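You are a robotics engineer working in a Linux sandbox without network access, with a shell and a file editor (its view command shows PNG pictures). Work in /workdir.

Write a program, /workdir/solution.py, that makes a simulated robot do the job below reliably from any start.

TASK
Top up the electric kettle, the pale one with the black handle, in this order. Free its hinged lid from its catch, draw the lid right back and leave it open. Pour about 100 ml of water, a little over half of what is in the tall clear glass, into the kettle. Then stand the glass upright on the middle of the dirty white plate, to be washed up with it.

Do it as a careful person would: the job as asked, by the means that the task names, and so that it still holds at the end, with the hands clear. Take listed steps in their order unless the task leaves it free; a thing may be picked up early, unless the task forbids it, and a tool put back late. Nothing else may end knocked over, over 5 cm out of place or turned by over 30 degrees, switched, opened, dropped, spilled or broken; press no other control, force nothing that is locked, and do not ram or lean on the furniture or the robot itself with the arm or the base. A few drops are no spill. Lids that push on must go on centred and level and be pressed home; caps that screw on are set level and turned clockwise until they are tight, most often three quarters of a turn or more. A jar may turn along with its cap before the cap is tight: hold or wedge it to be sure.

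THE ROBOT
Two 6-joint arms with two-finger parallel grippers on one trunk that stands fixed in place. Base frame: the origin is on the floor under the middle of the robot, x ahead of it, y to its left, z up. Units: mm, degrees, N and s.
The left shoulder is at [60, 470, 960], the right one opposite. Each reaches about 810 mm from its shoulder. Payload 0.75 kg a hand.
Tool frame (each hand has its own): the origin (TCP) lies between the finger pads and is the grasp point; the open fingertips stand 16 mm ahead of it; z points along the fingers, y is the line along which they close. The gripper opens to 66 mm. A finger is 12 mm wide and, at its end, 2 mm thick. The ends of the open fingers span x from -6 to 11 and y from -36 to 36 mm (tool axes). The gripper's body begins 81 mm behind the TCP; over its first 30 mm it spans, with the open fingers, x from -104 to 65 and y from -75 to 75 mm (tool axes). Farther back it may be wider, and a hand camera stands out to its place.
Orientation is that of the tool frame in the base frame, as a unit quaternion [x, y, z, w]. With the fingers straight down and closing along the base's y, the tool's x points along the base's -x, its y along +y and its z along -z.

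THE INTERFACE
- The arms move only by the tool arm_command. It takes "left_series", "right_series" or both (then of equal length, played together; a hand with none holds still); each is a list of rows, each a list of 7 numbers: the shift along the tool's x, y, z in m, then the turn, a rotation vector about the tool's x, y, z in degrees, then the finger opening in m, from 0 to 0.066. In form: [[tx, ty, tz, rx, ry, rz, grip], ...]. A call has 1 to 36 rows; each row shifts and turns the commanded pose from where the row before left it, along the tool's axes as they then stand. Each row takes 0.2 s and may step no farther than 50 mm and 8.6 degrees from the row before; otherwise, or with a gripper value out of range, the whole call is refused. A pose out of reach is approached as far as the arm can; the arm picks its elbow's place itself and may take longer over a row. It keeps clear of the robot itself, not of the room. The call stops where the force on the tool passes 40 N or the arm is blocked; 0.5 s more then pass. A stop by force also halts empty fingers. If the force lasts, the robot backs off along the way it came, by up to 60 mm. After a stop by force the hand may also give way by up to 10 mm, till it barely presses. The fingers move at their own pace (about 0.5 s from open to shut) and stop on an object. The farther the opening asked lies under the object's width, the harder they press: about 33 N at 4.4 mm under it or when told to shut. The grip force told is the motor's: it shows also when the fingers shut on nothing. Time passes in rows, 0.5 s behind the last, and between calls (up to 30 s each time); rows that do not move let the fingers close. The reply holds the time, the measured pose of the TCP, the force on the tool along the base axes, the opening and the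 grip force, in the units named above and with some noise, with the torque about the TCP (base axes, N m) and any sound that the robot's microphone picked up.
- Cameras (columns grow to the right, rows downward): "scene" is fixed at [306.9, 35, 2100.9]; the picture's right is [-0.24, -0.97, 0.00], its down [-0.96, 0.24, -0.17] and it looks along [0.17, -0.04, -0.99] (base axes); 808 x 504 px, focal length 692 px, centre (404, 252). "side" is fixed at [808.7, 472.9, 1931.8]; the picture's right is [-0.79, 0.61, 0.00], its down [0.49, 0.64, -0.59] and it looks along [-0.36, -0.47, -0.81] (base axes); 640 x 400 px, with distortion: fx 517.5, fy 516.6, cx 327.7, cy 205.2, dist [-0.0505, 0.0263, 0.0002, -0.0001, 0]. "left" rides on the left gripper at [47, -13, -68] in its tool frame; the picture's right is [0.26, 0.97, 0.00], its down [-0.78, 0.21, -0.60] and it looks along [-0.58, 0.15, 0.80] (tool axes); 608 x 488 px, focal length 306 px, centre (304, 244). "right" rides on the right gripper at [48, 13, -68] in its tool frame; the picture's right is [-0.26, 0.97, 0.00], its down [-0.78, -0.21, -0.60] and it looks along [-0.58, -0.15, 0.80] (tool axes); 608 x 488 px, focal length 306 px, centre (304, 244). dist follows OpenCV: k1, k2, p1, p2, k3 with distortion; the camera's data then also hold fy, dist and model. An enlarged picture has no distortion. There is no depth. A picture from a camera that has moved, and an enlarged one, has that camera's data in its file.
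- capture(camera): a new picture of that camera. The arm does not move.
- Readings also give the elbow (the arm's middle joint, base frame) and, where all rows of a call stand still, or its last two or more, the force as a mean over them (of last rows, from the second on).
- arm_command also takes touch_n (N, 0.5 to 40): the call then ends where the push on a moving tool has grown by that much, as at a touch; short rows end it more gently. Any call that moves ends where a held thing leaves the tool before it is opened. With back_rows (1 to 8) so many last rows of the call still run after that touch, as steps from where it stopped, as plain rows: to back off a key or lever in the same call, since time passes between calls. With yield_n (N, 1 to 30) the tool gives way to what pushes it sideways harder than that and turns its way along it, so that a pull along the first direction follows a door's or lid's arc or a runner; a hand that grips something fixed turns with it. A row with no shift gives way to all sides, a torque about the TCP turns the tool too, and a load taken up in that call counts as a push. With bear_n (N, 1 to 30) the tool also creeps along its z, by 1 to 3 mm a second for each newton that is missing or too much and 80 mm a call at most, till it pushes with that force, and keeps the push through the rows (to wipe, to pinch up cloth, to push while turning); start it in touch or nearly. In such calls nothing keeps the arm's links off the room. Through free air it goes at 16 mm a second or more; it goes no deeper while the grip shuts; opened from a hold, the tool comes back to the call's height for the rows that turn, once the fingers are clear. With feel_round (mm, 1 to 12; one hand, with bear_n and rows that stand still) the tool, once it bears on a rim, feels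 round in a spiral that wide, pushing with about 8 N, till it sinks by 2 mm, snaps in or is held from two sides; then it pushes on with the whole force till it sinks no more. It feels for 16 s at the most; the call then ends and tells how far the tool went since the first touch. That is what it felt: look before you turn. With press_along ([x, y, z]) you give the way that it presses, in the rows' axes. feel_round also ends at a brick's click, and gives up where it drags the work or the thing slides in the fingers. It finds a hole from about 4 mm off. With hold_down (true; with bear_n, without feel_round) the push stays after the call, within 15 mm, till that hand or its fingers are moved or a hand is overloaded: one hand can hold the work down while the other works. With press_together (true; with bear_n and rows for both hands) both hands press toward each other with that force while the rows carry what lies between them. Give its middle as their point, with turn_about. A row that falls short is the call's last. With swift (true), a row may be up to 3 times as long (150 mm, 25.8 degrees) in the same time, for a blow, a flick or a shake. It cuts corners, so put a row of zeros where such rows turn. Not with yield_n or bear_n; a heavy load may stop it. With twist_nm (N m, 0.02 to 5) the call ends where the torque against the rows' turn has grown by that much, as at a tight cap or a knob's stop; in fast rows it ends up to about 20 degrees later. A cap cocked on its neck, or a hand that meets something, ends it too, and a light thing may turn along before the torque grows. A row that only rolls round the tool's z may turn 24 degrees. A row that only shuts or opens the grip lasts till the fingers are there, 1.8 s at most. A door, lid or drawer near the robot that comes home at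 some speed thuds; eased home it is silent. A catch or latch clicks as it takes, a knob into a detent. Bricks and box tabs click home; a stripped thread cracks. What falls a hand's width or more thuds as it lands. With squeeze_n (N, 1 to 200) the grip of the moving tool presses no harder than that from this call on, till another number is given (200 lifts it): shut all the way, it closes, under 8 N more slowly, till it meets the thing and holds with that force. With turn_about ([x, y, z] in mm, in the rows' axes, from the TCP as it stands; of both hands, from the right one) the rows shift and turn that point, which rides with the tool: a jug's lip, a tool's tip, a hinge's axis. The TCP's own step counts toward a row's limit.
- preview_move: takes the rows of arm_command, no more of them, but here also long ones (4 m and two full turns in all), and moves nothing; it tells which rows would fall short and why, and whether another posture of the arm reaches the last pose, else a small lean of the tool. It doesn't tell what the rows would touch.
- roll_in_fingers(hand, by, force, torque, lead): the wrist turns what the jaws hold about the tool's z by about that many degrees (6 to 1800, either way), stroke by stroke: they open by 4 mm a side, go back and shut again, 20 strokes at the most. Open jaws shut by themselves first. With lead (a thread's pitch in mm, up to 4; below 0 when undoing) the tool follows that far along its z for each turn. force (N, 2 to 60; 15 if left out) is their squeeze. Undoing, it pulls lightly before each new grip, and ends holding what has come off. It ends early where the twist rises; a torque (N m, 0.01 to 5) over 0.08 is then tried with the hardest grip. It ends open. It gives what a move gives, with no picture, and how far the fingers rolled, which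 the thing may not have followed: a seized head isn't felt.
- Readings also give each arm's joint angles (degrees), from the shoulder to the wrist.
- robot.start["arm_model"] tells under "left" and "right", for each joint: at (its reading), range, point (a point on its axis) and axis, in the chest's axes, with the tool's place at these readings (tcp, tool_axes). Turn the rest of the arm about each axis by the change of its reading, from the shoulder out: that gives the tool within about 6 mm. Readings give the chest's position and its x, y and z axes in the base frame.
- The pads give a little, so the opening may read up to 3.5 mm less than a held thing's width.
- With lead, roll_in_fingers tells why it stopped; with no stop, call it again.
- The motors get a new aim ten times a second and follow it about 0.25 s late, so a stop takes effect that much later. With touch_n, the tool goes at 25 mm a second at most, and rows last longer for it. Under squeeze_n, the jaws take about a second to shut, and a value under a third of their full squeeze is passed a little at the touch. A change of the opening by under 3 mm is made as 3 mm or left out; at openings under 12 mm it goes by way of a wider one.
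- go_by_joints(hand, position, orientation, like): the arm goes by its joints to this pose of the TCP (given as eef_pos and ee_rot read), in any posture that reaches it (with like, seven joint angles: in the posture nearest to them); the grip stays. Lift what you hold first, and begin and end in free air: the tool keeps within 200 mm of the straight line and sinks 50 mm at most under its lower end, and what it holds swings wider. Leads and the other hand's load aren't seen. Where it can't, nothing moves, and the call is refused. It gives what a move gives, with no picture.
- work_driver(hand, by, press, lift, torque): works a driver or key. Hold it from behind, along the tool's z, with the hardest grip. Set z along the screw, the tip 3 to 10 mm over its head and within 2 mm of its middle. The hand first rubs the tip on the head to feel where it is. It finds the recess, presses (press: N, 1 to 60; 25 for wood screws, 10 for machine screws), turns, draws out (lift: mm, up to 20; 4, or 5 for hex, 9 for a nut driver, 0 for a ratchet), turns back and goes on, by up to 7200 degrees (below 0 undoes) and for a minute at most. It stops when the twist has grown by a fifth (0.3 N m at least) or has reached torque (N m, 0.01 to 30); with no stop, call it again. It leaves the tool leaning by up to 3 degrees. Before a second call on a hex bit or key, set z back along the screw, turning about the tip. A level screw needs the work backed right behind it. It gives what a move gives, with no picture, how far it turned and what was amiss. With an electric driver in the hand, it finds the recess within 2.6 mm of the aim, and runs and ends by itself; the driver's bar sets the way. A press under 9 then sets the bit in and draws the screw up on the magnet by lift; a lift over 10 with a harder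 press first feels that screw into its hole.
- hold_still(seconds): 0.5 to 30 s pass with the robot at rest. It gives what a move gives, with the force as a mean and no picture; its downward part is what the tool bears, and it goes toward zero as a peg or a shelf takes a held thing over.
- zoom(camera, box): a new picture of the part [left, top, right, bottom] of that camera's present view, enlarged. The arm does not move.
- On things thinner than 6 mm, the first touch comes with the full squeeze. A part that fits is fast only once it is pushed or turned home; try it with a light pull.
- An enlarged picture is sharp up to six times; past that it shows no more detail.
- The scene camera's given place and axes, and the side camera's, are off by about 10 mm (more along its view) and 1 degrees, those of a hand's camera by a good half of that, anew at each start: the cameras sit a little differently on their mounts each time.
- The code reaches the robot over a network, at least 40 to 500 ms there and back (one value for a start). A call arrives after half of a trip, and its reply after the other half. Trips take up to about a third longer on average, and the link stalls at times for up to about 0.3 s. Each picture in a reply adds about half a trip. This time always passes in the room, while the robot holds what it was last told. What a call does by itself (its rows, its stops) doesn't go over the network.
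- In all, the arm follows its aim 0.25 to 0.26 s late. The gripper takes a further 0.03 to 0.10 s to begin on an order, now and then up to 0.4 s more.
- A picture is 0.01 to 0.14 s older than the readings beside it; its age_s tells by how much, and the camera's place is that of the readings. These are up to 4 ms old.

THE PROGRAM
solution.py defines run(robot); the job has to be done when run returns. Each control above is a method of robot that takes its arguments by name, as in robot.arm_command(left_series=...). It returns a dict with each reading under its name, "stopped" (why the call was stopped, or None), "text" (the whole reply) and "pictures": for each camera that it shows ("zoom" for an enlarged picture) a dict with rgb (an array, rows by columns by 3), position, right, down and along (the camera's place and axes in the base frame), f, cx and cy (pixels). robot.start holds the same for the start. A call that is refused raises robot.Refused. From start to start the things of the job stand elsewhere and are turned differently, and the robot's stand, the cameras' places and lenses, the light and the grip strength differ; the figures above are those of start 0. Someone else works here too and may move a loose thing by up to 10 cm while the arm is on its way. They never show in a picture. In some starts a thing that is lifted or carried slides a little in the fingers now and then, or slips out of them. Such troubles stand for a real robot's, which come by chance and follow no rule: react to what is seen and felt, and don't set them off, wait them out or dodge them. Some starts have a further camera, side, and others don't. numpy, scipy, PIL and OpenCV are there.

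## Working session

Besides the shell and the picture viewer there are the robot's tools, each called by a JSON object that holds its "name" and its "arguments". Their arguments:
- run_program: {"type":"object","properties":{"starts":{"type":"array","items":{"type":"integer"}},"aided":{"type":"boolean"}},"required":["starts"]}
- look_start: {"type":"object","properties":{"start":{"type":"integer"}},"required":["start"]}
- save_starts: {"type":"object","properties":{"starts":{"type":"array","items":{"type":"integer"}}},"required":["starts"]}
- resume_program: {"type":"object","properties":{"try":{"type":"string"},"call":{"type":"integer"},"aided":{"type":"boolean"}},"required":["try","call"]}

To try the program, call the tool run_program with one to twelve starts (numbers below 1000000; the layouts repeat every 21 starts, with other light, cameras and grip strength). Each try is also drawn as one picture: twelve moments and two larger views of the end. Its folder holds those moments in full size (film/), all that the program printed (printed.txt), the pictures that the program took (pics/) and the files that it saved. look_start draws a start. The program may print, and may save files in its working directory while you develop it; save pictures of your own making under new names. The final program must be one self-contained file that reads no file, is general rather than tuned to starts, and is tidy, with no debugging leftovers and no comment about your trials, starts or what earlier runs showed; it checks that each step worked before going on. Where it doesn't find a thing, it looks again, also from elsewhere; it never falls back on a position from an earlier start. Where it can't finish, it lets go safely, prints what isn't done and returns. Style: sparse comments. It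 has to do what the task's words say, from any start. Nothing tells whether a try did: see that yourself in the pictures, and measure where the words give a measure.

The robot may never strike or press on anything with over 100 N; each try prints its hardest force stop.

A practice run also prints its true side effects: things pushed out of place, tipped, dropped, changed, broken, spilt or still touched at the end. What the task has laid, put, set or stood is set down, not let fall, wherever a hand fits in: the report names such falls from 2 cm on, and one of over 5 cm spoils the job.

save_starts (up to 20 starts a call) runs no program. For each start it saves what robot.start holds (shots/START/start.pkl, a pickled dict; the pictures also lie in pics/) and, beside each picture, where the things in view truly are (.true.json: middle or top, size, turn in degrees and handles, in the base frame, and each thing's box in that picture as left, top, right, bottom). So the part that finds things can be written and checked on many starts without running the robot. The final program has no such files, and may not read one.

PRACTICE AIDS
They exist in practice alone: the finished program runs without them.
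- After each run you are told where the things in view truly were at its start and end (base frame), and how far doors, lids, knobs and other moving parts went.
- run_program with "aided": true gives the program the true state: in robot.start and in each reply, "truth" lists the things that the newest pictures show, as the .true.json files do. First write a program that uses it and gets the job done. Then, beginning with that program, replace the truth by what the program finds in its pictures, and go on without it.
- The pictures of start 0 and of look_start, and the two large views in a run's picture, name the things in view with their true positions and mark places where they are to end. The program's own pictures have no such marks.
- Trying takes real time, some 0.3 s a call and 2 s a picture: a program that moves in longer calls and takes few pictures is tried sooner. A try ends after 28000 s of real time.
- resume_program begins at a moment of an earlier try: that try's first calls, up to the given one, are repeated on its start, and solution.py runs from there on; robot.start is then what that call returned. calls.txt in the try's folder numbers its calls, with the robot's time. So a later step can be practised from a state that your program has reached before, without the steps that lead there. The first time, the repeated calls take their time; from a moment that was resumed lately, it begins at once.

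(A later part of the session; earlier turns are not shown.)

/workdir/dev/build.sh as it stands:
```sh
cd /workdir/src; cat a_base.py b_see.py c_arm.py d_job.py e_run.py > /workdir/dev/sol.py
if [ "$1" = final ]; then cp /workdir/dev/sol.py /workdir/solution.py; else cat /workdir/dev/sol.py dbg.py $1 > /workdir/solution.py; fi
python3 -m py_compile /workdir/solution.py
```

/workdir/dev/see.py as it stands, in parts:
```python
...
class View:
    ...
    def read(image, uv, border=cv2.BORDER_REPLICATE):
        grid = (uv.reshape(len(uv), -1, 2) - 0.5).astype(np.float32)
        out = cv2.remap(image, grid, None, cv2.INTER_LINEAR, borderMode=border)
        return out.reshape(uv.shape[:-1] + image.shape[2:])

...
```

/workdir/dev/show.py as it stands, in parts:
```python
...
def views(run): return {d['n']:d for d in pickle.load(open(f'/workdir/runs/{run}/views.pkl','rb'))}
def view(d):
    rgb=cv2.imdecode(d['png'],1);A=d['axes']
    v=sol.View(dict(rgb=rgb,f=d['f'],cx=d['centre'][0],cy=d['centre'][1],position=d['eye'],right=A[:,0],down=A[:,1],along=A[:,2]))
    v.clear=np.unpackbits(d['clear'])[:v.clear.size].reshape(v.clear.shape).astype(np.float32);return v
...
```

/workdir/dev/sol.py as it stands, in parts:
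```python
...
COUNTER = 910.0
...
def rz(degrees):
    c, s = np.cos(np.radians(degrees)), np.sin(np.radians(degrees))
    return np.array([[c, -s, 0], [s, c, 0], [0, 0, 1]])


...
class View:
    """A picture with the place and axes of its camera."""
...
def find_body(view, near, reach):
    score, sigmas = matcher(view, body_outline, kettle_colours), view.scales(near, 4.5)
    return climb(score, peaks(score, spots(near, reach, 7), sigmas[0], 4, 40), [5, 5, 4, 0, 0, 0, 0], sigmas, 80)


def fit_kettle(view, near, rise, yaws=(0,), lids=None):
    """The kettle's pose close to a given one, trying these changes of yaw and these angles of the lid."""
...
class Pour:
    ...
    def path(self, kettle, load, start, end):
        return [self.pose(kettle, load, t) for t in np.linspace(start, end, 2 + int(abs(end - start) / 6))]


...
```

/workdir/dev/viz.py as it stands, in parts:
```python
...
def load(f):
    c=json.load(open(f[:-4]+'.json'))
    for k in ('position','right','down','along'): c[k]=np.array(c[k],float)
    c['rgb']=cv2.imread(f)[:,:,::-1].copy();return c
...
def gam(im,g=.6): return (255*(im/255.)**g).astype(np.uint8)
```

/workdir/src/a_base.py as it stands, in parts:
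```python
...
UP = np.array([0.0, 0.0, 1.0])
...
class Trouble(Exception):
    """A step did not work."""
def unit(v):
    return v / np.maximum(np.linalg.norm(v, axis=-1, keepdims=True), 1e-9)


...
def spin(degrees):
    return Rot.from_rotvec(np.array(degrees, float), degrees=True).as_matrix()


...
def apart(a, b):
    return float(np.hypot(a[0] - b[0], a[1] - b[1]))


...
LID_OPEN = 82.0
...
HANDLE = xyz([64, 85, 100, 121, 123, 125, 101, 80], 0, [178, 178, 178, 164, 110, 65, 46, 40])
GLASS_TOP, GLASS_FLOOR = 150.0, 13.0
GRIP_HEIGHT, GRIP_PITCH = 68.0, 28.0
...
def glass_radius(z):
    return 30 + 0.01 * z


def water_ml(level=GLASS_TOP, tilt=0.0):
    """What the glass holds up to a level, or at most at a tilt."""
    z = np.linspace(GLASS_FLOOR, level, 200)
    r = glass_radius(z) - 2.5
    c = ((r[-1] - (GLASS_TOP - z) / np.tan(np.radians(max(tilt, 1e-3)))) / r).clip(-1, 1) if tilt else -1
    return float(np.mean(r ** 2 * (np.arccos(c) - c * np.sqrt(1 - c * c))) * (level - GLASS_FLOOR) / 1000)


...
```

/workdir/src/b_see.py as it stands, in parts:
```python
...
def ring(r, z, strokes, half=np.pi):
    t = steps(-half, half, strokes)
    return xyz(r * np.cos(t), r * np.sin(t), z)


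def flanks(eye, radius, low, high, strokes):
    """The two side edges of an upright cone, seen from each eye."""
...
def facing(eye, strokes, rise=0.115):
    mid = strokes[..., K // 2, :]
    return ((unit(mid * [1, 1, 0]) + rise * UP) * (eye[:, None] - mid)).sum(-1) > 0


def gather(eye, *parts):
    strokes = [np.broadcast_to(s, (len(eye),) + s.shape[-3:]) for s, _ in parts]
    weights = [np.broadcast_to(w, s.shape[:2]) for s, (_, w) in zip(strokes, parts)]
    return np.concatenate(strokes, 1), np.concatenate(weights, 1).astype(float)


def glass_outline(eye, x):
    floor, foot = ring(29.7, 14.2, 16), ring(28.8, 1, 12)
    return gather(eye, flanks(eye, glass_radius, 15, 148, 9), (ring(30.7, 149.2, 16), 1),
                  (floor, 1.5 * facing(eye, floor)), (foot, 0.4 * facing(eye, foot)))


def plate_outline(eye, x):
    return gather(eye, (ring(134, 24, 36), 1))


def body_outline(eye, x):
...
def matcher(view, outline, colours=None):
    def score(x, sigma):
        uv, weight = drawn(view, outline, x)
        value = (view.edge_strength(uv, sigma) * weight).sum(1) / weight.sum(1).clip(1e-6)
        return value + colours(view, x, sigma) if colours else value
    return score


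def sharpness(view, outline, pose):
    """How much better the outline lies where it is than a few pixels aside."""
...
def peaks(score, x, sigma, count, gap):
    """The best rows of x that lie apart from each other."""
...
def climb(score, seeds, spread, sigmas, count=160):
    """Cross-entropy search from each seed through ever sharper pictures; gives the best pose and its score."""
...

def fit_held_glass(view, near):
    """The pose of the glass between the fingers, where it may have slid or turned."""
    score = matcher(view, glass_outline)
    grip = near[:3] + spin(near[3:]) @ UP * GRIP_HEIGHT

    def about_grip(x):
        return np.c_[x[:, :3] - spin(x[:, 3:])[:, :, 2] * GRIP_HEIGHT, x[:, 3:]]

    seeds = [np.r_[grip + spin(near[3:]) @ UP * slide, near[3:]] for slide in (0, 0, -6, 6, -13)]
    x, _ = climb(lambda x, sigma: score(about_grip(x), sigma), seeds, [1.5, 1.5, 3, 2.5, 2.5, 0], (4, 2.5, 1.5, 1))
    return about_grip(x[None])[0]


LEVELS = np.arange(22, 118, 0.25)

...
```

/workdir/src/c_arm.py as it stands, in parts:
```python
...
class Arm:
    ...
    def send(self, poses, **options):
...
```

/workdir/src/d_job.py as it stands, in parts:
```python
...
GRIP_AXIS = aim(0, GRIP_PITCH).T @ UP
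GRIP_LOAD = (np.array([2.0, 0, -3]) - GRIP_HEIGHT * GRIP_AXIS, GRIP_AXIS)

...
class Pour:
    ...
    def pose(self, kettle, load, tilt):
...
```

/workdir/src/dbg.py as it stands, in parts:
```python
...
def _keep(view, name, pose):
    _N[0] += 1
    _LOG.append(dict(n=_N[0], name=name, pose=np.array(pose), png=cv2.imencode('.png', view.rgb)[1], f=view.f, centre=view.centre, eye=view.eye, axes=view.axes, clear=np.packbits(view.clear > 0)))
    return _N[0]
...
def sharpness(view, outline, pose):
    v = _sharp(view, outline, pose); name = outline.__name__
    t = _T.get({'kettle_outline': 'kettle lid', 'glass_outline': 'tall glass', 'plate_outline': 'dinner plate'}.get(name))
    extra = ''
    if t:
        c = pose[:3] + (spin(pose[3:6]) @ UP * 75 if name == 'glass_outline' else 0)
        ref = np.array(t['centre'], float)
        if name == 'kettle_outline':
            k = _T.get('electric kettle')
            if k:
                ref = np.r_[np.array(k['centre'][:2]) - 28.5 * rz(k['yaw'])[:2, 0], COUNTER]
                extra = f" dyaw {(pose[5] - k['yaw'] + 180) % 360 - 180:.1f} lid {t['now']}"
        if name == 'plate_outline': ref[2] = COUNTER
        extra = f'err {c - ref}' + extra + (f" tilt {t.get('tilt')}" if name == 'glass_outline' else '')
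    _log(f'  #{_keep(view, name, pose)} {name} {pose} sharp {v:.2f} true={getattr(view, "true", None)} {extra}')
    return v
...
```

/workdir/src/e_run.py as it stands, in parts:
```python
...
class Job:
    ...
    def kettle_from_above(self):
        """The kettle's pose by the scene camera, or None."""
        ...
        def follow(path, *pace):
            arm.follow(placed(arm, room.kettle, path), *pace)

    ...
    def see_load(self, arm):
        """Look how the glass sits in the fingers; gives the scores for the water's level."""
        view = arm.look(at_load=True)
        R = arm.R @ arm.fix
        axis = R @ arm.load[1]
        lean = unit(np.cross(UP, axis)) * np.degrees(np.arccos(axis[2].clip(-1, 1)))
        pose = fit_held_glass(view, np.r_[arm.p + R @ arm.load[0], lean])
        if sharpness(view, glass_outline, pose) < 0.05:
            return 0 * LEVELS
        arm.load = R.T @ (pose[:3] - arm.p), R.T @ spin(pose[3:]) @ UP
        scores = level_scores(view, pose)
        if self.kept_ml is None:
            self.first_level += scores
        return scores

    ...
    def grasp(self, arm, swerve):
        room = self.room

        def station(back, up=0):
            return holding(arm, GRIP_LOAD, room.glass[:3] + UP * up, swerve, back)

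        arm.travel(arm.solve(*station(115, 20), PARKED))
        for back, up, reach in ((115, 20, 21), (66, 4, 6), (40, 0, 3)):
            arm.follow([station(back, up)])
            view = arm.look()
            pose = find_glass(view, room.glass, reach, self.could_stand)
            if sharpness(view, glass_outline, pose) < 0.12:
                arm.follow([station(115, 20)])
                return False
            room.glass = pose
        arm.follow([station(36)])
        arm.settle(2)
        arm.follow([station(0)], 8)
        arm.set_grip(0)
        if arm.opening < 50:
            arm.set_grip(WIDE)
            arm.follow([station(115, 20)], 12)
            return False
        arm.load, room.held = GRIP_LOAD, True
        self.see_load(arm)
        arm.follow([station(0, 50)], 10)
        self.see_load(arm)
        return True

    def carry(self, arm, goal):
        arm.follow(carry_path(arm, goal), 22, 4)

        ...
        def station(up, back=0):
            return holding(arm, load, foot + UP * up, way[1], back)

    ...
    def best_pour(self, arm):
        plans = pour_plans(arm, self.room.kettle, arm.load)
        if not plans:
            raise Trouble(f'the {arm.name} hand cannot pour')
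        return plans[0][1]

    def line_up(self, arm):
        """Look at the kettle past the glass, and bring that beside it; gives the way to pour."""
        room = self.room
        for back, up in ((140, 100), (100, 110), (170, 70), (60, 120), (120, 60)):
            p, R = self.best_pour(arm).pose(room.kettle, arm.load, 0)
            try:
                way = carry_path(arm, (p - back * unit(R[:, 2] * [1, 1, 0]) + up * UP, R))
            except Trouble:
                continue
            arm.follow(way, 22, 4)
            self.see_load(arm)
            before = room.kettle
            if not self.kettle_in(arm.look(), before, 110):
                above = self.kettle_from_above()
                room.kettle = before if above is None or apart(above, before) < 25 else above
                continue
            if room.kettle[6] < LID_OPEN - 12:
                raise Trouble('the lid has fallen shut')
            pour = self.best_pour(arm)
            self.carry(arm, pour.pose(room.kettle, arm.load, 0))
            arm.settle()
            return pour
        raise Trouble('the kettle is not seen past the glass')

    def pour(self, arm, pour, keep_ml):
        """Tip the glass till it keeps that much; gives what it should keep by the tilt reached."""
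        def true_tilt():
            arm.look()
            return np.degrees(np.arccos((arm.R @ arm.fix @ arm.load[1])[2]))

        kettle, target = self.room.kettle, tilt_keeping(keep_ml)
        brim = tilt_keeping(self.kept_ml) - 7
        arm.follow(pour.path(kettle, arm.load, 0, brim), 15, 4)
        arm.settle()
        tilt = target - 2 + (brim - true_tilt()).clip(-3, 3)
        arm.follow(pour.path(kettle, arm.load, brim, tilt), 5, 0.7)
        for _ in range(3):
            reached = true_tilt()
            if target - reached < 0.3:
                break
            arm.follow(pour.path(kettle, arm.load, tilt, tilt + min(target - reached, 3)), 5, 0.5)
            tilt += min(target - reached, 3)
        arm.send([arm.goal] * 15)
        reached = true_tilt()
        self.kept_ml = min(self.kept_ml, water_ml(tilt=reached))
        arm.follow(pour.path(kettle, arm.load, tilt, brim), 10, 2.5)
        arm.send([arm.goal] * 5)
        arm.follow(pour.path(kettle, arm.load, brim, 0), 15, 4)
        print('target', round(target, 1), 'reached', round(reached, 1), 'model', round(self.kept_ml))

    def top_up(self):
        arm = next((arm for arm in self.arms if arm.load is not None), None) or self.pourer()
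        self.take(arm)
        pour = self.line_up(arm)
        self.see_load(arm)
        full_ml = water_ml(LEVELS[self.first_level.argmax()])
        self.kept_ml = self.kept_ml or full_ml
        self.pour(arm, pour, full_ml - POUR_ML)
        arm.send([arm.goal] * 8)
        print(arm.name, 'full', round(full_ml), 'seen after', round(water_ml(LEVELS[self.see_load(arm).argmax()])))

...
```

View /workdir/pics/z.png

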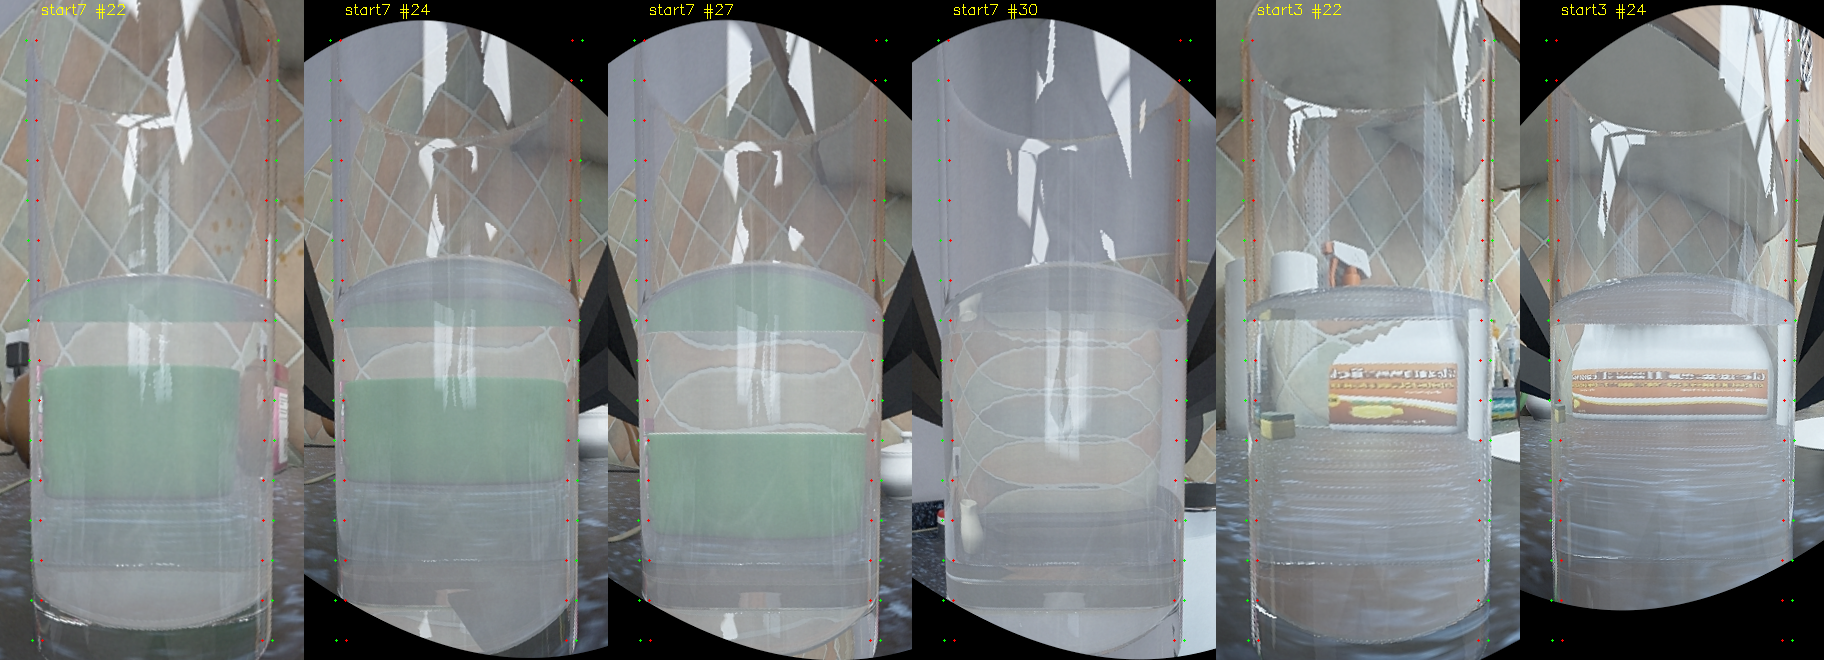

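```bash
cd /workdir; python3 - <<'E'
p='src/b_see.py'; s=open(p).read()
s=s.replace('''    return gather(eye, flanks(eye, glass_radius, 15, 148, 9), (ring(30.7, 149.2, 16), 1),
                  (floor, 1.5 * facing(eye, floor)), (foot, 0.4 * facing(eye, foot)))
''','''    return gather(eye, flanks(eye, glass_radius, 15, 148, 9), (ring(30.7, 149.2, 16), 1),
                  (floor, 1.5 * facing(eye, floor)), (foot, 0.4 * facing(eye, foot)))


def held_outline(eye, x):
    """From close by, the inner wall shows too above the water."""
    return gather(eye, glass_outline(eye, x), flanks(eye, lambda z: glass_radius(z) - GLASS_WALL, 95, 140, 3))
''')
a=s.index('def fit_held_glass'); b=s.index('LEVELS =')
s=s[:a]+'''def fit_held_glass(view, near, grip, between):
    """The pose of the glass in the fingers, from where it last sat; between is the line along which they close."""
    score, axis = matcher(view, held_outline), spin(near[3:]) @ UP
    between = unit(between - axis * (between @ axis))
    frame = np.array([axis, between, np.cross(axis, between)])

    def poses(x):
        turn = x[:, 3:] @ frame[1:]
        return np.c_[grip + np.einsum('mij,mj->mi', spin(turn), near[:3] - grip + x[:, :3] @ frame), near[3:] + turn]

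    def likely(x, sigma):
        return score(poses(x), sigma) - 0.003 * np.log1p((x / [4, 1, 4, 1.5, 1]) ** 2).sum(1)

    grid = np.array(list(itertools.product(np.arange(-70, 12, 1.5), [0], range(-9, 10, 3), range(-12, 13, 4), [0])))
    seeds = [np.zeros(5)] + peaks(likely, grid, 2, 6, 5)
    return poses(climb(likely, seeds, [1.5, 0.7, 2, 2, 0.7], (2, 1.3, 1))[0][None])[0]


'''+s[b:]
open(p,'w').write(s)
p='src/a_base.py'; s=open(p).read()
s=s.replace("GLASS_TOP, GLASS_FLOOR = 150.0, 13.0","GLASS_TOP, GLASS_FLOOR, GLASS_WALL = 150.0, 13.0, 2.3").replace("glass_radius(z) - 2.5","glass_radius(z) - GLASS_WALL")
open(p,'w').write(s)
p='src/d_job.py'; s=open(p).read()
s=s.replace("np.array([2.0, 0, -3]) - GRIP_HEIGHT","np.array([2.0, 0, 3]) - GRIP_HEIGHT")
open(p,'w').write(s)
p='src/e_run.py'; s=open(p).read()
s=s.replace('''        pose = fit_held_glass(view, np.r_[arm.p + R @ arm.load[0], lean])
        if sharpness(view, glass_outline, pose) < 0.05:''','''        pose = fit_held_glass(view, np.r_[arm.p + R @ arm.load[0], lean], arm.p, R[:, 1])
        if sharpness(view, held_outline, pose) < 0.05:''')
a=s.index('    def line_up'); b=s.index('    def pour(self')
s=s[:a]+'''    def kettle_stays(self):
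        """Whether the kettle still stands where it was seen; it must still be open."""
        above, known = self.kettle_from_above(), self.room.kettle
        if above is None:
            raise Trouble('the kettle is lost from sight')
        stays = apart(above, known) < 14 and abs((above[5] - known[5] + 180) % 360 - 180) < 15
        self.room.kettle = np.r_[known[:6], above[6]] if stays else above
        if above[6] < LID_OPEN - 15:
            raise Trouble('the lid has fallen shut')
        return stays

    def line_up(self, arm):
        """Bring the glass beside the kettle's mouth; gives the way to pour."""
        self.kettle_stays()
        for attempt in range(4):
            pour = self.best_pour(arm)
            self.carry(arm, pour.pose(self.room.kettle, arm.load, 0))
            arm.send([arm.goal] * 8)
            self.see_load(arm)
            if self.kettle_stays():
                return pour
        raise Trouble('the kettle does not stay in its place')

'''+s[b:]
s=s.replace('''        pour = self.line_up(arm)
        self.see_load(arm)
''','''        pour = self.line_up(arm)
''').replace("        arm.follow([station(36)])","        arm.follow([station(32)])").replace("(40, 0, 3)","(34, 0, 3)")
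s=s.replace("full_ml = water_ml(LEVELS[self.first_level.argmax()])","full_ml = water_ml(LEVELS[(self.first_level * (LEVELS > 70)).argmax()])")
open(p,'w').write(s)
p='src/dbg.py'; s=open(p).read()
s=s.replace("'glass_outline': 'tall glass',","'glass_outline': 'tall glass', 'held_outline': 'tall glass',").replace("if name == 'glass_outline'","if name in ('glass_outline', 'held_outline')")
s=s.replace("edges=None","")
s=s.replace("eye=view.eye, axes","T=dict(_T), eye=view.eye, axes")
open(p,'w').write(s)
E
sh dev/build.sh
```

```text
(no output)
```

{"name": "run_program", "arguments": {"starts": [7,3,4,1], "aided": true}}

```text
start 7: the program ran to its end; ended at 149 s after 107 calls; force stops 0; side effects: glass is still touched; picture: runs/017_start7/film.png
truly, at the start (base frame, mm): kettle lid middle [367.0, 38.0, 1109.0], turned to -0.0 degrees (shut 0.0, open 82.0); tall glass middle [519.0, -167.0, 985.0], turned 144.0 degrees; electric kettle middle [390.0, 54.0, 1008.0], turned 37.0 degrees; plate top [430.0, -370.0, 916.0], turned -90.0 degrees; dinner plate middle [430.0, -370.0, 922.0], turned -90.0 degrees; dial middle [570.0, 570.0, 958.0], turned to 0.0 degrees (shut 0.0, open 355.0); dish brush middle [560.0, -555.0, 930.0], turned -82.0 degrees; kitchen timer middle [570.0, 570.0, 927.0], turned -65.0 degrees; fork middle [625.0, -555.0, 921.0], turned -87.0 degrees; cutlery drawer middle [489.0, -468.0, 774.0], slid to 0.0 (shut 0.0, open 420.0)
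truly, at the end (base frame, mm): kettle lid middle [400.0, 60.0, 1165.0], turned to 75.6 degrees (shut 0.0, open 82.0); tall glass middle [214.0, 57.0, 1096.0], turned 159.0 degrees; electric kettle middle [389.0, 51.0, 1008.0], turned 38.0 degrees; plate top [430.0, -370.0, 916.0], turned -90.0 degrees; kettle switch middle [467.0, -11.0, 932.0], turned to 0.0 degrees (shut 0.0, open 14.0); dial middle [570.0, 570.0, 958.0], turned to 0.0 degrees (shut 0.0, open 355.0); kitchen timer middle [570.0, 570.0, 927.0], turned -65.0 degrees
truly, parts that move: kettle lid turns from 0 (shut) to 82 (open) degrees: -0 at the start, -0 to 75.6 on the way, 75.6 at the end; dial turns from 0 (shut) to 355 (open) degrees: 0 at the start, 0 to 0 on the way, 0 at the end; cutlery drawer slides from 0 (shut) to 420 (open) mm: 0 at the start, 0 to 0 on the way, 0 at the end; kettle switch turns from 0 (shut) to 14 (open) degrees: -0 at the start, -0 to -0 on the way, 0 at the end
Not done: the right hand cannot pour

start 3: the program ran to its end; ended at 106 s after 82 calls; force stops 0; side effects: glass is still touched; picture: runs/017_start3/film.png
truly, at the start (base frame, mm): kettle lid middle [585.0, 238.0, 1109.0], turned to -0.0 degrees (shut 0.0, open 82.0); tall glass middle [559.0, 33.0, 985.0], turned 123.0 degrees; electric kettle middle [609.0, 223.0, 1008.0], turned -30.0 degrees; plate top [580.0, -220.0, 916.0], turned -90.0 degrees; dinner plate middle [580.0, -220.0, 922.0], turned -90.0 degrees
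truly, at the end (base frame, mm): kettle lid middle [632.0, 211.0, 1166.0], turned to 81.9 degrees (shut 0.0, open 82.0); tall glass middle [559.0, 32.0, 1028.0], turned 123.0 degrees; electric kettle middle [613.0, 221.0, 1008.0], turned -30.0 degrees; plate top [580.0, -220.0, 916.0], turned -90.0 degrees; kettle switch middle [586.0, 126.0, 932.0], turned to 0.0 degrees (shut 0.0, open 14.0); dinner plate middle [580.0, -220.0, 922.0], turned -90.0 degrees; teaspoon middle [830.0, 180.0, 917.0], turned 5.0 degrees; mug middle [920.0, 90.0, 957.0], turned -115.0 degrees
truly, parts that move: kettle lid turns from 0 (shut) to 82 (open) degrees: -0 at the start, -0 to 81.9 on the way, 81.9 at the end; kettle switch turns from 0 (shut) to 14 (open) degrees: -0 at the start, -0 to -0 on the way, 0 at the end
Not done: the left hand cannot pour

start 4: the program ran to its end; ended at 119 s after 92 calls; force stops 0; side effects: glass is still touched; picture: runs/017_start4/film.png
truly, at the start (base frame, mm): kettle lid middle [411.0, 102.0, 1109.0], turned to -0.0 degrees (shut 0.0, open 82.0); tall glass middle [438.0, -144.0, 985.0], turned 158.0 degrees; electric kettle middle [428.0, 79.0, 1008.0], turned -53.0 degrees; plate top [430.0, -370.0, 916.0], turned -90.0 degrees; dinner plate middle [430.0, -370.0, 922.0], turned -90.0 degrees; dial middle [570.0, 570.0, 958.0], turned to 0.0 degrees (shut 0.0, open 355.0); dish brush middle [560.0, -555.0, 930.0], turned -82.0 degrees; kitchen timer middle [570.0, 570.0, 927.0], turned -65.0 degrees; fork middle [625.0, -555.0, 921.0], turned -87.0 degrees; cutlery drawer middle [489.0, -468.0, 774.0], slid to 0.0 (shut 0.0, open 420.0)
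truly, at the end (base frame, mm): kettle lid middle [447.0, 56.0, 1166.0], turned to 81.9 degrees (shut 0.0, open 82.0); tall glass middle [439.0, -145.0, 1025.0], turned 159.0 degrees; electric kettle middle [433.0, 73.0, 1008.0], turned -53.0 degrees; plate top [430.0, -370.0, 916.0], turned -90.0 degrees; kettle switch middle [370.0, -4.0, 932.0], turned to 0.0 degrees (shut 0.0, open 14.0); dinner plate middle [430.0, -370.0, 922.0], turned -90.0 degrees; teaspoon middle [680.0, 30.0, 917.0], turned 5.0 degrees; mug middle [770.0, -60.0, 957.0], turned -115.0 degrees; cutlery drawer middle [489.0, -468.0, 774.0], slid to 0.0 (shut 0.0, open 420.0); dish brush middle [560.0, -555.0, 930.0], turned -82.0 degrees
truly, parts that move: kettle lid turns from 0 (shut) to 82 (open) degrees: -0 at the start, -0 to 81.9 on the way, 81.9 at the end; dial turns from 0 (shut) to 355 (open) degrees: 0 at the start, 0 to 0 on the way, 0 at the end; cutlery drawer slides from 0 (shut) to 420 (open) mm: 0 at the start, 0 to 0 on the way, 0 at the end; kettle switch turns from 0 (shut) to 14 (open) degrees: -0 at the start, -0 to -0 on the way, 0 at the end
Not done: the left arm has no free way with the glass

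start 1: the program ran to its end; ended at 175 s after 130 calls; force stops 0; side effects: glass is still touched; picture: runs/017_start1/film.png
truly, at the start (base frame, mm): kettle lid middle [589.0, 206.0, 1109.0], turned to -0.0 degrees (shut 0.0, open 82.0); tall glass middle [591.0, -119.0, 985.0], turned 101.0 degrees; electric kettle middle [580.0, 179.0, 1008.0], turned -106.0 degrees; plate top [530.0, -370.0, 916.0], turned -90.0 degrees; dinner plate middle [530.0, -370.0, 922.0], turned -90.0 degrees; kettle switch middle [481.0, 182.0, 932.0], turned to -0.0 degrees (shut 0.0, open 14.0); dial middle [670.0, 570.0, 958.0], turned to 0.0 degrees (shut 0.0, open 355.0); dish brush middle [660.0, -555.0, 930.0], turned -82.0 degrees; kitchen timer middle [670.0, 570.0, 927.0], turned -65.0 degrees
truly, at the end (base frame, mm): kettle lid middle [570.0, 160.0, 1166.0], turned to 82.0 degrees (shut 0.0, open 82.0); tall glass middle [499.0, -62.0, 1027.0], turned 111.0 degrees; electric kettle middle [576.0, 182.0, 1008.0], turned -106.0 degrees; plate top [530.0, -370.0, 916.0], turned -90.0 degrees; kettle switch middle [476.0, 184.0, 932.0], turned to 0.0 degrees (shut 0.0, open 14.0); dinner plate middle [530.0, -370.0, 922.0], turned -90.0 degrees; teaspoon middle [780.0, 30.0, 917.0], turned 5.0 degrees; mug middle [870.0, -60.0, 957.0], turned -115.0 degrees
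truly, parts that move: kettle lid turns from 0 (shut) to 82 (open) degrees: -0 at the start, -0 to 82 on the way, 82 at the end; kettle switch turns from 0 (shut) to 14 (open) degrees: -0 at the start, -0 to -0 on the way, 0 at the end; dial turns from 0 (shut) to 355 (open) degrees: 0 at the start, 0 to 0 on the way, 0 at the end; cutlery drawer slides from 0 (shut) to 420 (open) mm: 0 at the start, 0 to 0 on the way, 0 at the end
Not done: the left arm has no free way with the glass
```

```bash
cd /workdir; sed -n '/^swing_lid/,$p' runs/017_start7/log.txt | grep -v "go_by\|> follow\| look " | cut -c1-200;  for s in 3 4 1; do echo == $s; sed -n '/^take/,$p' runs/017_start$s/log.txt | grep -v "go_by\|> follow\| look " | cut -c1-200; done
```

```text
swing_lid left True
  #10 kettle_outline [358.4  21.4 917.1   0.    0.   32.9   0. ] sharp 0.21 true=False err [ -8.8 -15.5   7.1] dyaw -4.1 lid -0.0
  #12 kettle_outline [358.6  22.6 915.8   0.    0.   34.8   0. ] sharp 0.16 true=False err [ -8.6 -14.2   5.8] dyaw -2.2 lid -0.0
  -> settle ('left', ([-73.3,  -1.2,  93.8,  58.1,  45. , -68.5]), ([0.3, 0.9, 1. ]), ([-0.2, -0.3,  0.2]), 'lead', ([-1.2,  9.3, -4.3]))
  -> settle ('left', ([-70.6,   3.9,  92.1,  60.5,  41.5, -71.1]), ([-1.2,  1.3,  0.2]), ([ 0.4, -0.2,  0.1]), 'lead', ([ 1.2,  9.7, -4.3]))
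  -> set_grip 22.7
  -> set_grip 50.3
  -> set_grip 65.9
see_kettle left
  -> kettle_from_above [355.8  28.4 915.7   0.    0.  282.4  85.1]
  #14 kettle_outline [359.7  27.2 913.4   0.    0.  265.1  38. ] sharp 0.25 true=True err [-6.9 -6.2  3.4] dyaw -132.9 lid 75.6
swing_lid left False
  #16 kettle_outline [371.   26.3 914.4   0.    0.  263.1  43.5] sharp 0.09 true=False err [ 4.4 -7.2  4.4] dyaw -134.9 lid 75.6
see_kettle left
  -> kettle_from_above [360.   26.9 913.4   0.    0.   41.4  79.8]
  #18 kettle_outline [358.4  29.1 915.5   0.    0.   38.2  79.8] sharp 0.28 true=True err [-8.1 -4.4  5.5] dyaw 0.2 lid 75.6
take right
park left
pick_up right
see_glass right
  #20 glass_outline [ 518.1 -168.4  910.     0.     0.     0. ] sharp 0.32 true=True err [-0.9 -1.4  0. ] tilt 0
grasp right 0
  #22 glass_outline [ 517.8 -166.3  908.7    0.     0.     0. ] sharp 0.25 true=True err [-1.2  0.7 -1.3] tilt 0
  #24 glass_outline [ 517.7 -165.9  908.4    0.     0.     0. ] sharp 0.24 true=True err [-1.3  1.1 -1.6] tilt 0
  #26 glass_outline [ 517.6 -165.7  908.3    0.     0.     0. ] sharp 0.23 true=True err [-1.4  1.3 -1.7] tilt 0
  -> settle ('right', ([ 33.8,   7. , 118.7,  -0.3,  -7.2,  -6. ]), ([-1.6,  0.4,  0.2]), ([ 0.2,  0.3, -0.1]), 'lead', ([ 1.2,  9.1, -4.3]))
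  -> set_grip 61.3
  #28 held_outline [ 519.1 -165.6  908.9    0.    -0.3   -0. ] sharp 0.22 true=True err [-1.3  1.4 -1.1] tilt 0
  #29 level 65.5 ml 130.2 score 0.37
  -> see_load [(([ 2.1, -0. ,  4.1]), ([-50.5,   0.2, -27. ]), 61.3)]
  #31 held_outline [ 517.8 -166.   955.     0.1   -0.    -0. ] sharp 0.19 true=True err [-1.2  0.9 -1. ] tilt 1
  #32 level 55.5 ml 105.0 score 0.51
  -> see_load [(([ 1.4, -0.1,  3.7]), ([-50.6,   0.4, -27. ]), 61.3)]
line_up right
  -> kettle_from_above [356.7  30.  915.5   0.    0.   43.8  80.8]
carry right
  #34 held_outline [ 213.1   56.8 1021.8    0.3    1.2    0. ] sharp 0.20 true=False err [ 0.7 -0.5  1.8] tilt 2
  #35 level 82.0 ml 172.1 score 0.42
  -> see_load [(([ 1.5, -0. ,  4.2]), ([-50.7,  -0.2, -26.6]), 61.3)]
  -> kettle_from_above [357.3  29.6 915.5   0.    0.  282.7  85.1]
  TROUBLE in line_up the right hand cannot pour
== 3
take left
park right
pick_up left
see_glass left
  #16 glass_outline [557.9  33.2 912.7   0.    0.    0. ] sharp 0.27 true=True err [-1.1  0.2  2.7] tilt 0
grasp left 0
  #18 glass_outline [554.9  34.2 913.4   0.    0.    0. ] sharp 0.28 true=True err [-4.1  1.2  3.4] tilt 0
  #20 glass_outline [555.5  33.8 913.5   0.    0.    0. ] sharp 0.27 true=True err [-3.5  0.8  3.5] tilt 0
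  #22 glass_outline [556.   33.4 913.7   0.    0.    0. ] sharp 0.29 true=False err [-3.   0.4  3.7] tilt 0
  -> settle ('left', ([-41.4,  24.6,  90.9,   0.3,   2.4,   1.5]), ([-0.7,  0.3,  1. ]), ([-0. ,  0.2,  0.1]), 'lead', ([-0.7, 12.8, -4.3]))
  -> set_grip 61.4
  #24 held_outline [556.4  32.7 914.4  -0.2   0.1   0. ] sharp 0.21 true=False err [-2.5 -0.1  4.4] tilt 0
  #25 level 62.5 ml 122.6 score 0.46
  -> see_load [(([2.2, 0.1, 4.8]), ([-50.5,   0.2, -27. ]), 61.4)]
  #27 held_outline [556.2  33.4 956.7   0.7   1.4   0. ] sharp 0.19 true=False err [-1.1  0.4  5.6] tilt 1
  #28 level 55.8 ml 105.6 score 0.48
  -> see_load [(([0.5, 0.3, 4.7]), ([-50.8,   0.4, -26.4]), 61.4)]
line_up left
  -> kettle_from_above [582.2 241.1 914.5   0.    0.  194.2  84.4]
  TROUBLE in line_up the left hand cannot pour
== 4
take left
park right
pick_up left
see_glass left
  #16 glass_outline [ 435.5 -144.4  913.6    0.     0.     0. ] sharp 0.30 true=True err [-2.5 -0.4  3.6] tilt 0
grasp left 18
  #18 glass_outline [ 432.6 -145.6  911.8    0.     0.     0. ] sharp 0.28 true=True err [-5.4 -1.6  1.8] tilt 0
  #20 glass_outline [ 433.2 -145.6  912.5    0.     0.     0. ] sharp 0.28 true=True err [-4.8 -1.6  2.5] tilt 0
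  #22 glass_outline [ 432.9 -146.1  913.2    0.     0.     0. ] sharp 0.30 true=False err [-5.1 -2.1  3.2] tilt 0
  -> settle ('left', ([-65.7,  38.6,  66.3,  54.7,  26.1, -62. ]), ([-1.2, -0.3,  1.3]), ([-0. , -0.1,  0.2]), 'lead', ([ 0.6, 11.8,  2.1]))
  -> set_grip 61.4
  #24 held_outline [ 434.4 -145.8  915.5    0.4    0.4   -0. ] sharp 0.22 true=False err [-4.2 -2.3  5.5] tilt 0
  #25 level 80.0 ml 167.0 score 0.44
  -> see_load [(([2.6, 0.2, 5.8]), ([-50.9,  -0.4, -26.3]), 61.4)]
  #27 held_outline [ 435.9 -146.2  951.5    0.6    0.3   -0. ] sharp 0.22 true=False err [-2.6 -1.9  4.5] tilt 1
  #28 level 58.5 ml 112.5 score 0.49
  -> see_load [(([3.7, 0.2, 6.5]), ([-50.5,  -0.1, -27. ]), 61.4)]
line_up left
  -> kettle_from_above [416.   98.1 913.1   0.    0.  305.   85.7]
carry left
  TROUBLE in carry the left arm has no free way with the glass
  TROUBLE in line_up the left arm has no free way with the glass
== 1
take left
park left
pick_up right
see_glass right
  #16 glass_outline [ 590.7 -120.3  909.2    0.     0.     0. ] sharp 0.32 true=True err [-0.3 -1.3 -0.8] tilt 0
grasp right 0
  #18 glass_outline [ 589.  -117.5  908.6    0.     0.     0. ] sharp 0.29 true=True err [-2.   1.5 -1.4] tilt 0
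  #20 glass_outline [ 588.9 -117.1  908.4    0.     0.     0. ] sharp 0.26 true=True err [-2.1  1.9 -1.6] tilt 0
  #22 glass_outline [ 588.9 -116.7  908.5    0.     0.     0. ] sharp 0.24 true=True err [-2.1  2.3 -1.5] tilt 0
  -> settle ('right', ([33.8, 20.8, 97.6,  1.9,  0. ,  0.1]), ([-0.8,  0.3,  1.7]), ([ 0.1, -0. , -0. ]), 'lead', ([ 1.2, 10.4, -4.3]))
  -> set_grip 61.5
  #24 held_outline [ 591.7 -116.4  909.     0.8   -1.3   -0. ] sharp 0.23 true=True err [-1.   1.5 -1. ] tilt 0
  #25 level 81.5 ml 170.8 score 0.36
  -> see_load [(([2.5, 0.2, 3.9]), ([-50.5,   0.3, -27. ]), 61.5)]
  #27 held_outline [ 590.  -118.5  952.9   -0.3    0.2   -0. ] sharp 0.19 true=False err [-0.8  0.9 -0.1] tilt 1
  #28 level 56.2 ml 106.9 score 0.42
  -> see_load [(([1.9, 0.2, 3.6]), ([-50.6,   0.4, -26.8]), 61.5)]
set_down right [497.3 -60.  908.5]
carry right
  #30 held_outline [495.4 -61.8 953.   -0.5   1.   -0. ] sharp 0.20 true=False err [-1.3 -0.1 -0. ] tilt 2
  #31 level 66.0 ml 131.4 score 0.35
  -> see_load [(([1.9, 0.2, 3.6]), ([-50.7,   0.2, -26.6]), 61.5)]
  -> settle ('right', ([43.2, 18.6, 97.2,  1.8,  4.3,  0.1]), ([-2.5, -0.7, -1.4]), ([ 0.2, -0.7,  0.1]), 'lead', ([ 0.8, 10.3,  4.3]))
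  -> set_grip 66.0
park right
pick_up left
see_glass left
  #33 glass_outline [497.1 -58.6 909.3   0.    0.    0. ] sharp 0.28 true=True err [-0.9  2.4 -0.7] tilt 0
grasp left 0
  #35 glass_outline [498.7 -56.  909.6   0.    0.    0. ] sharp 0.28 true=True err [ 0.7  5.  -0.4] tilt 0
  #37 glass_outline [499.7 -55.9 909.1   0.    0.    0. ] sharp 0.24 true=True err [ 1.7  5.1 -0.9] tilt 0
  #39 glass_outline [500.  -56.5 908.7   0.    0.    0. ] sharp 0.25 true=False err [ 2.   4.5 -1.3] tilt 0
  -> settle ('left', ([-50.1,  29.5,  83. ,  -2.3,   6.1,   2.4]), ([-0.7, -0.2,  1.4]), ([-0.1,  0.1, -0.1]), 'lead', ([ 0.6, 11.1,  2.1]))
  -> set_grip 60.9
  #41 held_outline [499.5 -56.9 911.3   0.6   0.7   0. ] sharp 0.21 true=False err [2.4 3.4 1.3] tilt 0
  #42 level 62.2 ml 122.0 score 0.47
  -> see_load [(([ 2.7, -0.2,  5.7]), ([-51. ,   0.2, -26.1]), 60.9)]
  #44 held_outline [498.1 -57.3 952.1   1.5   2.2   0. ] sharp 0.19 true=False err [2.  2.8 2. ] tilt 1
  #45 level 57.8 ml 110.6 score 0.45
  -> see_load [(([ 1.2, -0.1,  4.9]), ([-51.3,   0.6, -25.5]), 60.9)]
line_up left
  -> kettle_from_above [581.3 214.7 911.4   0.    0.  255.9  82.9]
carry left
  TROUBLE in carry the left arm has no free way with the glass
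  TROUBLE in line_up the left arm has no free way with the glass
```

```bash
cd /workdir; ls runs/017_start7/pics | grep -i "zoom.*png"; python3 - <<'E'
import sys,glob; sys.path.insert(0,'dev')
from viz import *
fs=[]
for s,k in ((7,4),(3,2),(4,1),(1,1)): fs+=sorted(glob.glob(f'runs/017_start{s}/pics/*zoom*.png'))[-k:]
print(fs, load(fs[0])['rgb'].shape)
grid([cv2.resize(gam(load(f)['rgb'],.75),None,fx=.75,fy=.75) for f in fs],3)
E
```

```text
028_zoom.png
043_zoom.png
070_zoom.png
082_zoom.png
118_zoom.png
126_zoom.png
['runs/017_start7/pics/070_zoom.png', 'runs/017_start7/pics/082_zoom.png', 'runs/017_start7/pics/118_zoom.png', 'runs/017_start7/pics/126_zoom.png', 'runs/017_start3/pics/063_zoom.png', 'runs/017_start3/pics/096_zoom.png', 'runs/017_start4/pics/109_zoom.png', 'runs/017_start1/pics/154_zoom.png'] (504, 808, 3)
```

View /workdir/pics/z.png

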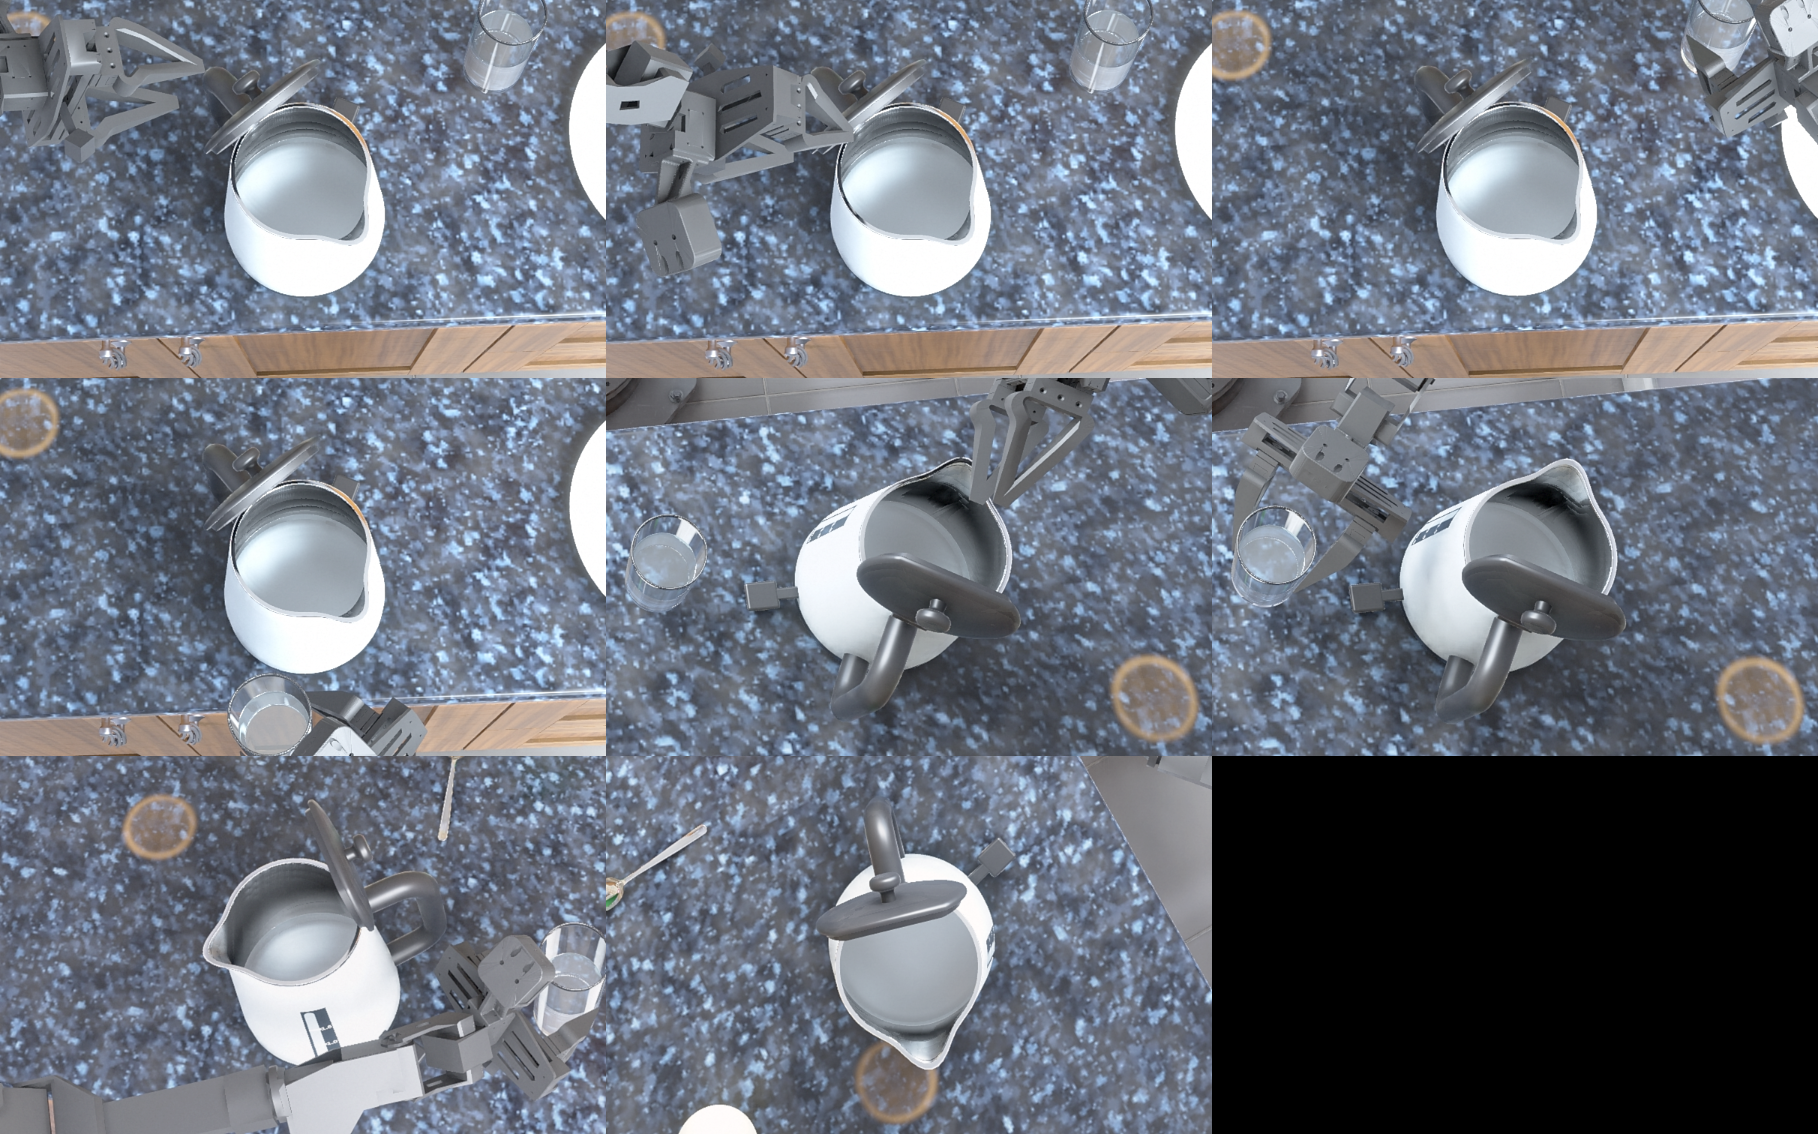

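```bash
cd /workdir; cat > dev/k1.py <<'E'
import sys,glob,pickle,time; sys.path.insert(0,'/workdir/dev')
import numpy as np,cv2; np.set_printoptions(suppress=True,precision=2,linewidth=170)
import sol,show
from viz import *
from sol import *
def truth(T):
    k=T['electric kettle'];return np.r_[np.array(k['centre'][:2])-28.5*rz(k['yaw'])[:2,0],COUNTER,0,0,k['yaw'],T['kettle lid']['now']]
def zooms():
    for run in sorted(glob.glob('/workdir/runs/01[6-9]*')):
        V=show.views(run.split('/')[-1]); 
        if 'T' not in V[1]: continue
        fs=sorted(glob.glob(run+'/pics/*zoom*.png'))
        for i,f in enumerate(fs):
            t=truth(V[max(V)]['T'] if i>1 else V[3]['T'])
            yield f,View(load(f)),t
if __name__=='__main__':
  for f,v,t in zooms():
    sc=matcher(v,kettle_outline)
    b,val=find_body(v,t*[1,1,1,0,0,0,0],60)
    good=fit_kettle(v,np.r_[b[:5],t[5:]],6)
    got=fit_kettle(v,b,6,range(0,360,5),[0,LID_OPEN])
    print(f[14:],(b-t)[:3],round(val,2),'good',(good-t)[[0,1,2,5,6]],sc(good[None],1),'got',(got-t)[[0,1,2,5,6]],sc(got[None],1))
E
python3 dev/k1.py
```

```text
017_start1/pics/029_zoom.png [ 6.19 17.74  7.43] 0.88 good [ 5.07 17.35 18.23  1.08  0.  ] [0.66] got [  5.35  17.6   16.42 360.87   0.  ] [0.66]
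017_start1/pics/046_zoom.png [ 6.04 18.39  7.39] 0.88 good [ 5.37 17.42 11.21  0.63  0.  ] [0.65] got [  5.43  17.47  13.72 362.19   0.  ] [0.64]
017_start1/pics/073_zoom.png [ 3.56 17.44 13.39] 0.65 good [ 4.55 19.09 18.2   1.82  1.  ] [0.53] got [  4.41  19.14  17.76 361.89   0.99] [0.53]
017_start1/pics/154_zoom.png [ 4.42 18.89  8.43] 0.64 good [ 4.69 18.08 17.73  0.67  0.24] [0.53] got [  4.55  19.22  16.49 361.95   0.96] [0.53]
017_start3/pics/028_zoom.png [ 8.77 27.33 16.82] 0.83 good [ 9.01 25.84 22.53 -1.48  0.  ] [0.59] got [  8.87  26.35  20.94 358.54   0.  ] [0.59]
017_start3/pics/041_zoom.png [ 8.63 27.81 14.65] 0.81 good [ 8.84 26.11 21.11 -0.43  0.  ] [0.59] got [  8.71  26.54  20.4  358.64   0.  ] [0.59]
017_start3/pics/063_zoom.png [ 3.1  34.44 -9.11] 0.73 good [ 4.86 32.62 -5.78  0.46  3.67] [0.45] got [  8.87  30.75   0.04 359.3    0.12] [0.46]
017_start3/pics/096_zoom.png [ 3.12 34.27 -8.3 ] 0.74 good [ 5.97 31.73 -3.93  0.38  3.1 ] [0.47] got [  7.86  31.39  -4.81 359.95   1.51] [0.48]
017_start4/pics/028_zoom.png [-10.45  -0.03  -3.03] 0.88 good [ -8.9    1.02 -10.58  -2.53   0.  ] [0.62] got [ -9.48   0.86 -11.63 353.28   0.  ] [0.6]
017_start4/pics/043_zoom.png [-11.04  -0.82  -2.22] 0.88 good [ -8.84   1.   -10.53  -2.5    0.  ] [0.62] got [ -9.21   0.98 -12.07 353.61   0.  ] [0.6]
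017_start4/pics/069_zoom.png [-9.1   0.8  -7.46] 0.89 good [ -8.9    1.62 -12.83  -1.5    1.98] [0.58] got [ -7.85   2.4  -17.03 326.15 -81.9 ] [0.55]
017_start4/pics/109_zoom.png [-9.15  2.04 -8.14] 0.86 good [ -8.     2.46 -16.38   0.63   2.16] [0.57] got [ -7.51   2.61 -18.53 353.46 -81.9 ] [0.54]
017_start7/pics/028_zoom.png [-42.04  -2.95  11.87] 0.8 good [-44.33  -2.77  17.49  -0.1    0.  ] [0.61] got [-44.13  -2.86  16.81   0.24   0.  ] [0.6]
017_start7/pics/043_zoom.png [-45.1   -3.07  19.74] 0.83 good [-44.98  -2.84  20.56  -0.06   0.  ] [0.61] got [-44.81  -2.86  19.79  -0.06   0.  ] [0.61]
017_start7/pics/070_zoom.png [-48.29  -3.14   9.19] 0.74 good [-41.7   -2.61  13.96   0.16   1.34] [0.56] got [-48.15  -3.04  10.81   5.63   5.11] [0.52]
017_start7/pics/082_zoom.png [-47.1   -3.63   5.47] 0.72 good [-40.94  -2.74  11.74   0.07   1.33] [0.56] got [-47.36  -3.97  16.5    3.5    3.57] [0.55]
017_start7/pics/118_zoom.png [-47.15  -3.     5.01] 0.72 good [-47.17  -3.69  12.46  -1.16  -1.55] [0.52] got [-48.39  -3.53  14.95   4.87   4.61] [0.52]
017_start7/pics/126_zoom.png [-47.25  -2.82   6.28] 0.73 good [-47.85  -3.73  18.48  -0.9    3.32] [0.54] got [-48.41  -3.07  12.38   5.12   4.64] [0.52]
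```

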